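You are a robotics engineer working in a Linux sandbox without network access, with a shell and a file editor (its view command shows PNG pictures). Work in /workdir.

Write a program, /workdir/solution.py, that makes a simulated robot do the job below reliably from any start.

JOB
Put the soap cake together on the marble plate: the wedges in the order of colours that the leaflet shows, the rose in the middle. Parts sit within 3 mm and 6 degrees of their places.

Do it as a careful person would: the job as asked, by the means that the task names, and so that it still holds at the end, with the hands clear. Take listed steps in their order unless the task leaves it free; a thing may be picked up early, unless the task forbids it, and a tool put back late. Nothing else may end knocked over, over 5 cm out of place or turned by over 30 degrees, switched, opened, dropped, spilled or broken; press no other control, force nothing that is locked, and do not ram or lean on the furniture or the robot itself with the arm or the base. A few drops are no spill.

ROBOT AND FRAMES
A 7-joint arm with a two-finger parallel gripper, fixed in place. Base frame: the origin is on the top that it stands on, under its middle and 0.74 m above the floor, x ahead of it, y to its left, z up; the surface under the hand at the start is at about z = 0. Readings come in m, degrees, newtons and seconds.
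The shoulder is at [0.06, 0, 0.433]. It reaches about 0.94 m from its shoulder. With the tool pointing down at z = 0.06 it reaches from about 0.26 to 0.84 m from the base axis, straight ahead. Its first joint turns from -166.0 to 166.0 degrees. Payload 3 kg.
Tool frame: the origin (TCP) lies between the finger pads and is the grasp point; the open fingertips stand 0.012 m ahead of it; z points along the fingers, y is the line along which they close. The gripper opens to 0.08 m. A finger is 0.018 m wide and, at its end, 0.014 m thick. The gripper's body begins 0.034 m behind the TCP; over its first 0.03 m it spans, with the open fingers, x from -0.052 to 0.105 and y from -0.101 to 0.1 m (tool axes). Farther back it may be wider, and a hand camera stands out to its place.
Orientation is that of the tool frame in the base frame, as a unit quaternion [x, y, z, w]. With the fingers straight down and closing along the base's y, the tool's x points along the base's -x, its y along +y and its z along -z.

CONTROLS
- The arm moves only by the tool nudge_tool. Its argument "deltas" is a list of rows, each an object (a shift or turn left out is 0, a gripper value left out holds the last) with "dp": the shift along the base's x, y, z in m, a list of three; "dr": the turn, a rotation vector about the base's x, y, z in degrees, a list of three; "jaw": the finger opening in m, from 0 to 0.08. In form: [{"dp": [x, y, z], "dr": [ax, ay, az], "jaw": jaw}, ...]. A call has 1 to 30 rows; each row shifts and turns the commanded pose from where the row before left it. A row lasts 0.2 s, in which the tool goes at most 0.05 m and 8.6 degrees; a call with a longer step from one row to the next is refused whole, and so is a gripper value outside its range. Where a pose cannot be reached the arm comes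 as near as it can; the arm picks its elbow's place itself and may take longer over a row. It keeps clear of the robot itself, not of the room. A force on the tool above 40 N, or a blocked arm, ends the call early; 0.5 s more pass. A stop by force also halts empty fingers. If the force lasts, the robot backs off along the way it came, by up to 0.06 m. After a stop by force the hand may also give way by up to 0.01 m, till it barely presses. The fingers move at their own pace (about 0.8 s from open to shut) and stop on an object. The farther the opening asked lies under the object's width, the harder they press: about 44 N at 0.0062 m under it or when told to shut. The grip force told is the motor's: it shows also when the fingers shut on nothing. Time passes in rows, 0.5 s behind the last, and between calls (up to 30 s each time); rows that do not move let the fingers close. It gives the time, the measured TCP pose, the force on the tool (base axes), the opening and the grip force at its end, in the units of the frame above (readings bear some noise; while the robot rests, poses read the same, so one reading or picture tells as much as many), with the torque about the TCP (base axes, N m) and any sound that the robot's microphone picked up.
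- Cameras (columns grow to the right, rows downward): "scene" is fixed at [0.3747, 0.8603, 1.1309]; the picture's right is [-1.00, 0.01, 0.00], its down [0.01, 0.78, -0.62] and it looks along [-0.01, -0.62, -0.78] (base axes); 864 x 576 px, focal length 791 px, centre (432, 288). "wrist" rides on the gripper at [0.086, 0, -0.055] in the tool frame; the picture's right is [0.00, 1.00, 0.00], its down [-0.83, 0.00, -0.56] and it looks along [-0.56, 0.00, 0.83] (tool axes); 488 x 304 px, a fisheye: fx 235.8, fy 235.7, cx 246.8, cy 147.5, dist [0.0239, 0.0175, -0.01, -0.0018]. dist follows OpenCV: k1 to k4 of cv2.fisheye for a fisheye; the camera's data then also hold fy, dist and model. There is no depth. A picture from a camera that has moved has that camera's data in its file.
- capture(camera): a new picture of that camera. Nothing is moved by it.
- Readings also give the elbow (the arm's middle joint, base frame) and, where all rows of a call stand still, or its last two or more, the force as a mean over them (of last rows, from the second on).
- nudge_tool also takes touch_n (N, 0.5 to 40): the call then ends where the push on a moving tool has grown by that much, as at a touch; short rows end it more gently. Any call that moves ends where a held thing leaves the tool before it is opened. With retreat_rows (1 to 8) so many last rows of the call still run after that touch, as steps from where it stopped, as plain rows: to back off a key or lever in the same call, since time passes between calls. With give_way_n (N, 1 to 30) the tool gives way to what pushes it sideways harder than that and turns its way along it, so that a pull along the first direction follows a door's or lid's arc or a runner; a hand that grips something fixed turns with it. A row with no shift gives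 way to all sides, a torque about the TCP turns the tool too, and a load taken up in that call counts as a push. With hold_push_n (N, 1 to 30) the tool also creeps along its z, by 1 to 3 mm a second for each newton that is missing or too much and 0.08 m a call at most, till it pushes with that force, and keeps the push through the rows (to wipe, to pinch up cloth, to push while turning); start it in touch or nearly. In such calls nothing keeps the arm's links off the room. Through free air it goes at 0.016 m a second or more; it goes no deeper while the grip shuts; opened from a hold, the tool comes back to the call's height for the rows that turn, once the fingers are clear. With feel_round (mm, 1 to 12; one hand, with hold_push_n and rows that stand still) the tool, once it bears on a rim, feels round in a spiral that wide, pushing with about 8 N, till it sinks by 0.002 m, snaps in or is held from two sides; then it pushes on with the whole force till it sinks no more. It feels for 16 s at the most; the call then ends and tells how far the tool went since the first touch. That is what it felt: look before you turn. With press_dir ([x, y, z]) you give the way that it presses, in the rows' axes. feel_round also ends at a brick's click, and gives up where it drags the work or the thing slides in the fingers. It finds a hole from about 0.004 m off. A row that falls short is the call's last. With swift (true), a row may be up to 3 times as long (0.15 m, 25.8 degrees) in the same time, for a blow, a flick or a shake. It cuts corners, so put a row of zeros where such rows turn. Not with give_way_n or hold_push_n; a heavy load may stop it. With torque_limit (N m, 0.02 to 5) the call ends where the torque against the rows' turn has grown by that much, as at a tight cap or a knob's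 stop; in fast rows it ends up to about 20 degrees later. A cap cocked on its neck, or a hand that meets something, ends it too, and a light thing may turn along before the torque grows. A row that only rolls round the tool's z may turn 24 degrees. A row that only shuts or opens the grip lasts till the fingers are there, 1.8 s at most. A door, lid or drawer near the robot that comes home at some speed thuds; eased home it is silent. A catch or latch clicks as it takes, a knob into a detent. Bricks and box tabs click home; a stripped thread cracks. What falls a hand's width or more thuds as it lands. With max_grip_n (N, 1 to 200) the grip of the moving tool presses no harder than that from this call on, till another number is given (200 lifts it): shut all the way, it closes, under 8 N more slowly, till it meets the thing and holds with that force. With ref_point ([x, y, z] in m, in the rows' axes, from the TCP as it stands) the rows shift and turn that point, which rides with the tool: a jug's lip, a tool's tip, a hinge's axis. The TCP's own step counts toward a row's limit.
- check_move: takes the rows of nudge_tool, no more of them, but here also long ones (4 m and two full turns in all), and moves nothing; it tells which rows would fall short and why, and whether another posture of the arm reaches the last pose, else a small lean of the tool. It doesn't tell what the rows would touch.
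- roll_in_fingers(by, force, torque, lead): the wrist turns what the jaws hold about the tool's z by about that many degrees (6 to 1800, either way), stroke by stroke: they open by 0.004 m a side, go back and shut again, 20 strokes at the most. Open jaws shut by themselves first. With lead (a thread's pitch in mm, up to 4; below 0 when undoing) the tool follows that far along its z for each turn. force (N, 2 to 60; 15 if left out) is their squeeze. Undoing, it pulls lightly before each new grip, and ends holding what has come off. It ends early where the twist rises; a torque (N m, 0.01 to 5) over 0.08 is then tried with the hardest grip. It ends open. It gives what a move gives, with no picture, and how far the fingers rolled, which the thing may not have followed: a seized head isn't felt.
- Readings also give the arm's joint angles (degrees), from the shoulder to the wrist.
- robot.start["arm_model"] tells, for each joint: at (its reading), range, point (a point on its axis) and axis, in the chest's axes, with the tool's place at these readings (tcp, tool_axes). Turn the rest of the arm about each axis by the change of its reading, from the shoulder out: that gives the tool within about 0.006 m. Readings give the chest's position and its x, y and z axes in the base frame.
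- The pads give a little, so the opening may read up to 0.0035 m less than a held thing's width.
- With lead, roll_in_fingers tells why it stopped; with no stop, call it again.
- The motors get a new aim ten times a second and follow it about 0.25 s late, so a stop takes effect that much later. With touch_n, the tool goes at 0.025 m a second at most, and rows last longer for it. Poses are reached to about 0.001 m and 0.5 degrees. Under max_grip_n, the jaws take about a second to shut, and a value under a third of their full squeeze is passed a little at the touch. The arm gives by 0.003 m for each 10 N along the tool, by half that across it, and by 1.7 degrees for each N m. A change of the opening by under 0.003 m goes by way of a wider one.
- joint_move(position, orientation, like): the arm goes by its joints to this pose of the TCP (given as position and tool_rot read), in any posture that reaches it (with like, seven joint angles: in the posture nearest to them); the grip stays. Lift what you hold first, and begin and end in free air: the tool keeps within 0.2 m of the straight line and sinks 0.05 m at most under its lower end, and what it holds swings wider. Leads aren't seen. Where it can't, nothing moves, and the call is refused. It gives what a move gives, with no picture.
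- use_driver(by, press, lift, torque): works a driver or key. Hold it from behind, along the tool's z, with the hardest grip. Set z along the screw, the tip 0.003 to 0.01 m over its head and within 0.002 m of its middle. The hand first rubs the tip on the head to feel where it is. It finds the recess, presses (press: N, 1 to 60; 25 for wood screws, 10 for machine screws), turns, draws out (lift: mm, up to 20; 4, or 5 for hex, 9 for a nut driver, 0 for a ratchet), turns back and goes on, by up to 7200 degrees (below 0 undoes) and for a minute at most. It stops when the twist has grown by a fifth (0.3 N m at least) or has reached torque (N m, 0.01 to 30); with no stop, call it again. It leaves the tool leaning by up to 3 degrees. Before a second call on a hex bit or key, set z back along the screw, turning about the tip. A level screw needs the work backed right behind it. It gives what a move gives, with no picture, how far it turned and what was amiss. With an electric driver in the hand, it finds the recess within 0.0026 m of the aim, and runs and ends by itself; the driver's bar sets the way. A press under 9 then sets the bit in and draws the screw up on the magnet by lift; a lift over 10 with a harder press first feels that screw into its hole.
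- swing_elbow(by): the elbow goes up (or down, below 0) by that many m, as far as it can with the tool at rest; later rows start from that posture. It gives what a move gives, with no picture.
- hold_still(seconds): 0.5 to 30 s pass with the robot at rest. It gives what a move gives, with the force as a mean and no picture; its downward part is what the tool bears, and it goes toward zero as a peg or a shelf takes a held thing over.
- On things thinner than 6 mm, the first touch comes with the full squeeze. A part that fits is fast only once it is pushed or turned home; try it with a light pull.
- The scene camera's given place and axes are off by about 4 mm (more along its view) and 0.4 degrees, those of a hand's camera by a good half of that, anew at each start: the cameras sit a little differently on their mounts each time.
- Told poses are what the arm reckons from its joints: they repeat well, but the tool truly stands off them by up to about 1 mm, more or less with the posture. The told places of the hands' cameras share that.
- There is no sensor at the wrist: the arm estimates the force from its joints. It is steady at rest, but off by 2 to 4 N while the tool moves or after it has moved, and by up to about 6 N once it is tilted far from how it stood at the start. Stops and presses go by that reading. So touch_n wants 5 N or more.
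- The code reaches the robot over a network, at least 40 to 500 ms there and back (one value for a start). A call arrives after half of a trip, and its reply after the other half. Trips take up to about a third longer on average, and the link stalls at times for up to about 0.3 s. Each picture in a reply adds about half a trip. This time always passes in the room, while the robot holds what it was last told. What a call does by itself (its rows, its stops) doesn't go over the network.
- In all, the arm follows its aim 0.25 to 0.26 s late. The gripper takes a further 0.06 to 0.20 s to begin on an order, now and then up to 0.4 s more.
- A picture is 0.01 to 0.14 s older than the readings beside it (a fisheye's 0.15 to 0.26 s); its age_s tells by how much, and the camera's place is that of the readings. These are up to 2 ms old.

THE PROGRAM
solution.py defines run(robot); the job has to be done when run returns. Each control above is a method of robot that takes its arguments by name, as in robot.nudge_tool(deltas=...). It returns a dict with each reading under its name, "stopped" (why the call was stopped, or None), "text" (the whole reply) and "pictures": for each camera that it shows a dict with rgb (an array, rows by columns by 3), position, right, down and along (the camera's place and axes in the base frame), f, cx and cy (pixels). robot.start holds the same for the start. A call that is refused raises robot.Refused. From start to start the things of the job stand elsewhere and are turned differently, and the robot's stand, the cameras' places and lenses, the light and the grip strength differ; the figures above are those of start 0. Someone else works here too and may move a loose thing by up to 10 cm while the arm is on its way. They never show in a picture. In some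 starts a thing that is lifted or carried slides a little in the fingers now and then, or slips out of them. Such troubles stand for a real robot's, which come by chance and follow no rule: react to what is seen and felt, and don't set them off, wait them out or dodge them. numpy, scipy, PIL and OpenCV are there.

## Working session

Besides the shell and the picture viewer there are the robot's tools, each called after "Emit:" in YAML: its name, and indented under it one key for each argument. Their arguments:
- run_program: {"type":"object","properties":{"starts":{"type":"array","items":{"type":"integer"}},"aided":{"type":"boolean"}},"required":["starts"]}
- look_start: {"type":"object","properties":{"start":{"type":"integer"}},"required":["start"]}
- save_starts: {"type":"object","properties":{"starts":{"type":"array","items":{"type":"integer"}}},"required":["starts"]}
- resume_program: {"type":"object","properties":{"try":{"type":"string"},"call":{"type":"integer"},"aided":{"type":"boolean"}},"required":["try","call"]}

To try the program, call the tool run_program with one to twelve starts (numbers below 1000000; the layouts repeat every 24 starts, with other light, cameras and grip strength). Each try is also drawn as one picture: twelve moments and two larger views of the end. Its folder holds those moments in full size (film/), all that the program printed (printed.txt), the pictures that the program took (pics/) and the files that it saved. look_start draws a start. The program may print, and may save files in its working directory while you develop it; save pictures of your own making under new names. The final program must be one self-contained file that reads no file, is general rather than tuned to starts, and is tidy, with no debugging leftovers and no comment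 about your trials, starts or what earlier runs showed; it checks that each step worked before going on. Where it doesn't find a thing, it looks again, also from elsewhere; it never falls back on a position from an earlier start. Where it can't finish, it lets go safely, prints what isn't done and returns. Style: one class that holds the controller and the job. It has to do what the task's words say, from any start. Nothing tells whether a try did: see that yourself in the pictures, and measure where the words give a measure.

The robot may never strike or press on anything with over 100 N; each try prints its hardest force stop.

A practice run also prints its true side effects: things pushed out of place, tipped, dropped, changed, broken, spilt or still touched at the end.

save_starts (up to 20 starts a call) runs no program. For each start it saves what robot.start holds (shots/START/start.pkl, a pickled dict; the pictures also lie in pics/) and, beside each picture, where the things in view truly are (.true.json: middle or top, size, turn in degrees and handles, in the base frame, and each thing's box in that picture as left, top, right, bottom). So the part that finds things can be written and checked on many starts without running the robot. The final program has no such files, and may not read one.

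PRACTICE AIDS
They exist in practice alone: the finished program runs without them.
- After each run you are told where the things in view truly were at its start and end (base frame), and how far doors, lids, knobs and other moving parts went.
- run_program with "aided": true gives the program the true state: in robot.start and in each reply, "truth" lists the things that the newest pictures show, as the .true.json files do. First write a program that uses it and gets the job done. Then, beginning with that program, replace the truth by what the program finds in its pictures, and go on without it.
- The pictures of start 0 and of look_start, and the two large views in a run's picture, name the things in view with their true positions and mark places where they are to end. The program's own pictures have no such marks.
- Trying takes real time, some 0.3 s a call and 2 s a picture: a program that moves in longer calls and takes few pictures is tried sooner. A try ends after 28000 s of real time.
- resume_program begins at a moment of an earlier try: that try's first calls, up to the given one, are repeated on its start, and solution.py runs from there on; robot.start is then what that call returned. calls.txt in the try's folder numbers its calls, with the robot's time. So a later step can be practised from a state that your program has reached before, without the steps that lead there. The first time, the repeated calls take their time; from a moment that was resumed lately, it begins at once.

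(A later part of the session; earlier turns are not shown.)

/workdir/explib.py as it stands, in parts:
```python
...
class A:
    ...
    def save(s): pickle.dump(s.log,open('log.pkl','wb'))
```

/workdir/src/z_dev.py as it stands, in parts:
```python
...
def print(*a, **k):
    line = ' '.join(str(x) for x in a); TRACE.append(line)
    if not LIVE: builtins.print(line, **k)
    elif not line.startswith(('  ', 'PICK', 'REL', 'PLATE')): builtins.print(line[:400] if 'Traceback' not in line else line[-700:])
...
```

```bash
cd /workdir && cat > chk2.py <<'EOF'
import numpy as np
# plate, then pink purple yellow black pink purple yellow black (x, y, turn; all z were 0.045), then rose (z 0.052)
D={
16:"377 -156 -8|385 -104 82|346 -114 127|325 -149 172|419 -125 37|369 -208 -98|408 -198 -53|428 -164 -8|335 -188 -143|376 -156",
17:"361 -231 180|361 -284 -90|325 -195 135|413 -232 0|398 -194 45|361 -179 90|398 -268 -45|309 -232 180|324 -268 -135|362 -232",
18:"556 78 -130|516 111 140|609 82 5|589 118 50|551 131 95|596 44 -40|504 74 -175|523 37 -130|561 26 -85|556 78",
19:"543 170 -133|504 206 137|491 169 -178|578 208 47|544 117 -88|581 135 -43|594 171 2|507 132 -133|541 222 92|542 170",
20:"491 159 71|513 112 -64|441 176 161|538 182 26|474 110 -109|468 206 116|541 142 -19|444 137 -154|508 208 71|491 158",
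21:"528 -228 -178|529 -280 -88|490 -193 137|580 -225 3|563 -188 48|525 -175 93|565 -262 -43|476 -230 -177|492 -266 -133|528 -228",
22:"564 133 -130|523 167 140|616 137 5|597 172 49|559 185 95|603 98 -40|512 128 -175|530 93 -130|568 81 -85|564 133",
23:"478 214 -118|432 239 153|529 230 18|454 168 -117|494 164 -73|525 190 -27|428 198 -162|503 261 62|463 263 108|478 214",
1036:"247 450 -88|195 448 -178|211 412 -134|249 398 -88|209 487 137|299 451 2|283 488 47|245 501 93|285 414 -43|246 450",
2047:"571 72 179|570 21 -91|534 109 134|623 71 -1|533 36 -136|573 125 89|607 34 -46|518 72 179|609 108 44|571 72",
3063:"342 -153 -83|336 -102 97|301 -121 142|393 -147 7|309 -194 -128|347 -205 -84|383 -186 -38|291 -160 -173|374 -113 51|342 -153",
4090:"506 -40 34|463 -69 -146|496 -92 -101|476 3 125|454 -30 169|548 -11 34|516 11 79|535 -84 -56|557 -50 -11|506 -40"}
for s,t in D.items():
    R=[np.array(x.split(),float) for x in t.split('|')]; pl=R[0]; ring={}; wd=np.linalg.norm(R[9]-pl[:2]); wa=0
    for n,w in zip(['pink','purple','yellow','black']*2,R[1:9]):
        d=w[:2]-pl[:2]; k=round((np.degrees(np.arctan2(d[1],d[0]))-pl[2])/45)%8; th=np.radians(pl[2]+45*k)
        wd=max(wd,np.linalg.norm(d-52*np.array([np.cos(th),np.sin(th)]))); wa=max(wa,abs((w[2]-pl[2]-45*k+180)%360-180)); ring[k]=n
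    r=[ring.get(k) for k in range(8)]; i=r.index('pink')
    print(s,f'{wd:.1f} mm {wa:.0f} deg',r[i:]+r[:i])
EOF
python3 chk2.py; cmp final.py solution.py && for d in runs/037_* runs/038_* runs/039_*; do cmp $d/solution.py solution.py; echo $d $(grep -c slipped $d/printed.txt) $(grep -vc "slipped\|put together" $d/printed.txt); done; ls runs/038_start20/pics | head -4; ls runs/038_start20/film; grep -n "open(\|pickle\|truth\|start [0-9]\|TODO\|debug" solution.py
python3 - <<'EOF'
from PIL import Image
import glob
ims=[]
for d in ['runs/037_start17','runs/038_start20','runs/038_start23','runs/039_start4090']:
    f=sorted(glob.glob(d+'/pics/*scene.png'))[-1]; ims.append(Image.open(f).convert('RGB'))
W,H=ims[0].size; o=Image.new('RGB',(2*W,2*H))
for i,m in enumerate(ims): o.paste(m,((i%2)*W,(i//2)*H))
o.save('v/last4.png')
EOF
```

```text
16 1.0 mm 0 deg ['pink', 'purple', 'yellow', 'black', 'pink', 'purple', 'yellow', 'black']
17 1.4 mm 0 deg ['pink', 'purple', 'yellow', 'black', 'pink', 'purple', 'yellow', 'black']
18 1.3 mm 0 deg ['pink', 'purple', 'yellow', 'black', 'pink', 'purple', 'yellow', 'black']
19 1.3 mm 0 deg ['pink', 'purple', 'yellow', 'black', 'pink', 'purple', 'yellow', 'black']
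20 1.0 mm 0 deg ['pink', 'purple', 'yellow', 'black', 'pink', 'purple', 'yellow', 'black']
21 2.0 mm 1 deg ['pink', 'purple', 'yellow', 'black', 'pink', 'purple', 'yellow', 'black']
22 1.8 mm 1 deg ['pink', 'purple', 'yellow', 'black', 'pink', 'purple', 'yellow', 'black']
23 1.5 mm 1 deg ['pink', 'purple', 'yellow', 'black', 'pink', 'purple', 'yellow', 'black']
1036 1.5 mm 1 deg ['pink', 'purple', 'yellow', 'black', 'pink', 'purple', 'yellow', 'black']
2047 1.5 mm 0 deg ['pink', 'purple', 'yellow', 'black', 'pink', 'purple', 'yellow', 'black']
3063 1.4 mm 1 deg ['pink', 'purple', 'yellow', 'black', 'pink', 'purple', 'yellow', 'black']
4090 1.1 mm 1 deg ['pink', 'purple', 'yellow', 'black', 'pink', 'purple', 'yellow', 'black']
runs/037_start16 3 0
runs/037_start17 0 0
runs/037_start18 0 1
runs/037_start19 2 0
runs/038_start20 3 2
runs/038_start21 0 0
runs/038_start22 1 0
runs/038_start23 2 0
runs/039_start1036 0 0
runs/039_start2047 3 1
runs/039_start3063 3 0
runs/039_start4090 0 0
000_scene.json
000_scene.png
000_wrist.json
000_wrist.png
00_0s.png
01_44s.png
02_78s.png
03_132s.png
04_179s.png
05_268s.png
06_364s.png
07_462s.png
08_523s.png
09_626s.png
10_687s.png
11_755s.png
```

View /workdir/v/last4.png

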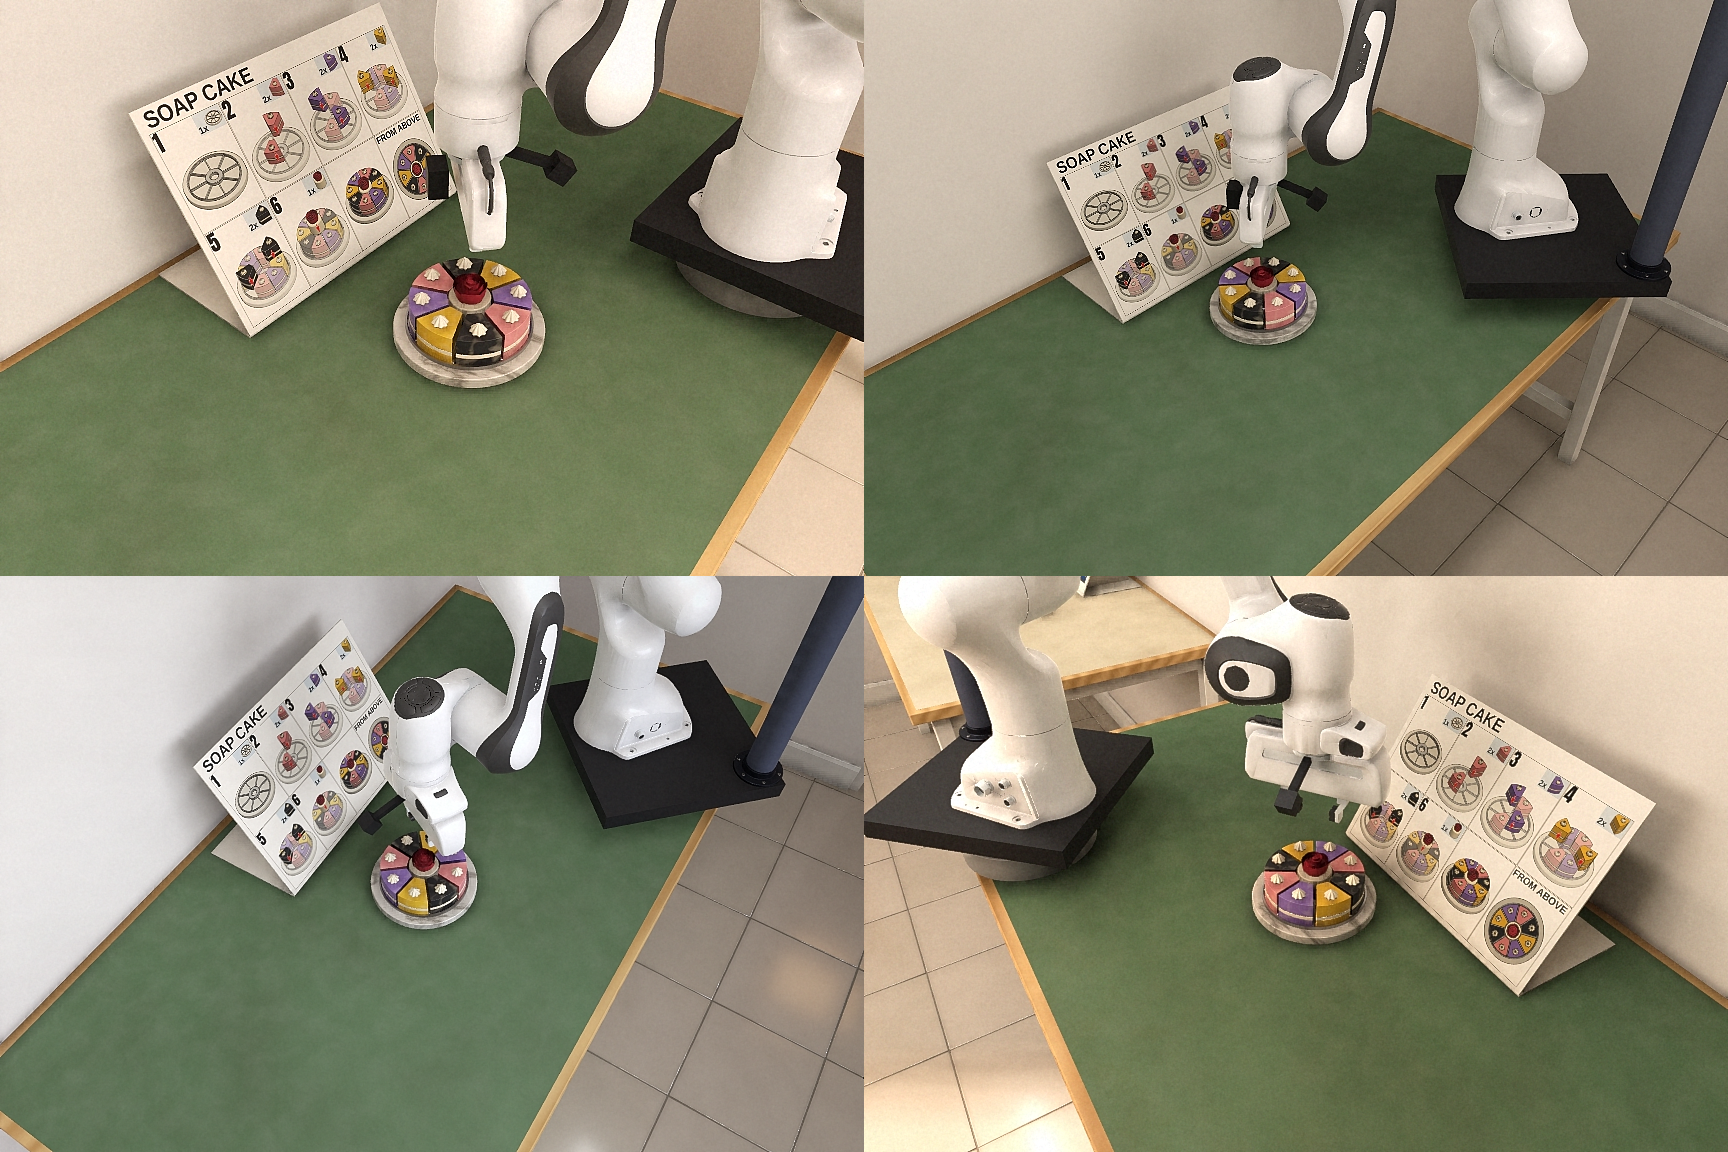

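```bash
cd /workdir && python3 - <<'EOF'
from PIL import Image
m=Image.open('v/last4.png')
a=m.crop((1465,880,1565,980)).resize((500,500),Image.LANCZOS); b=m.crop((1240,820,1390,970)).resize((500,500),Image.LANCZOS)
o=Image.new('RGB',(1000,500)); o.paste(a,(0,0)); o.paste(b,(500,0)); o.save('v/ringcheck.png')
EOF
```

```text
(no output)
```

View /workdir/v/ringcheck.png

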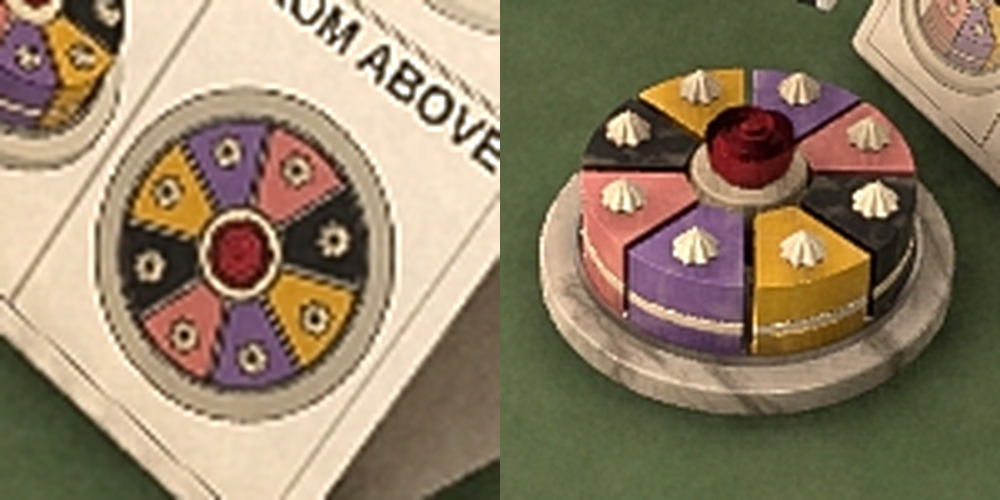

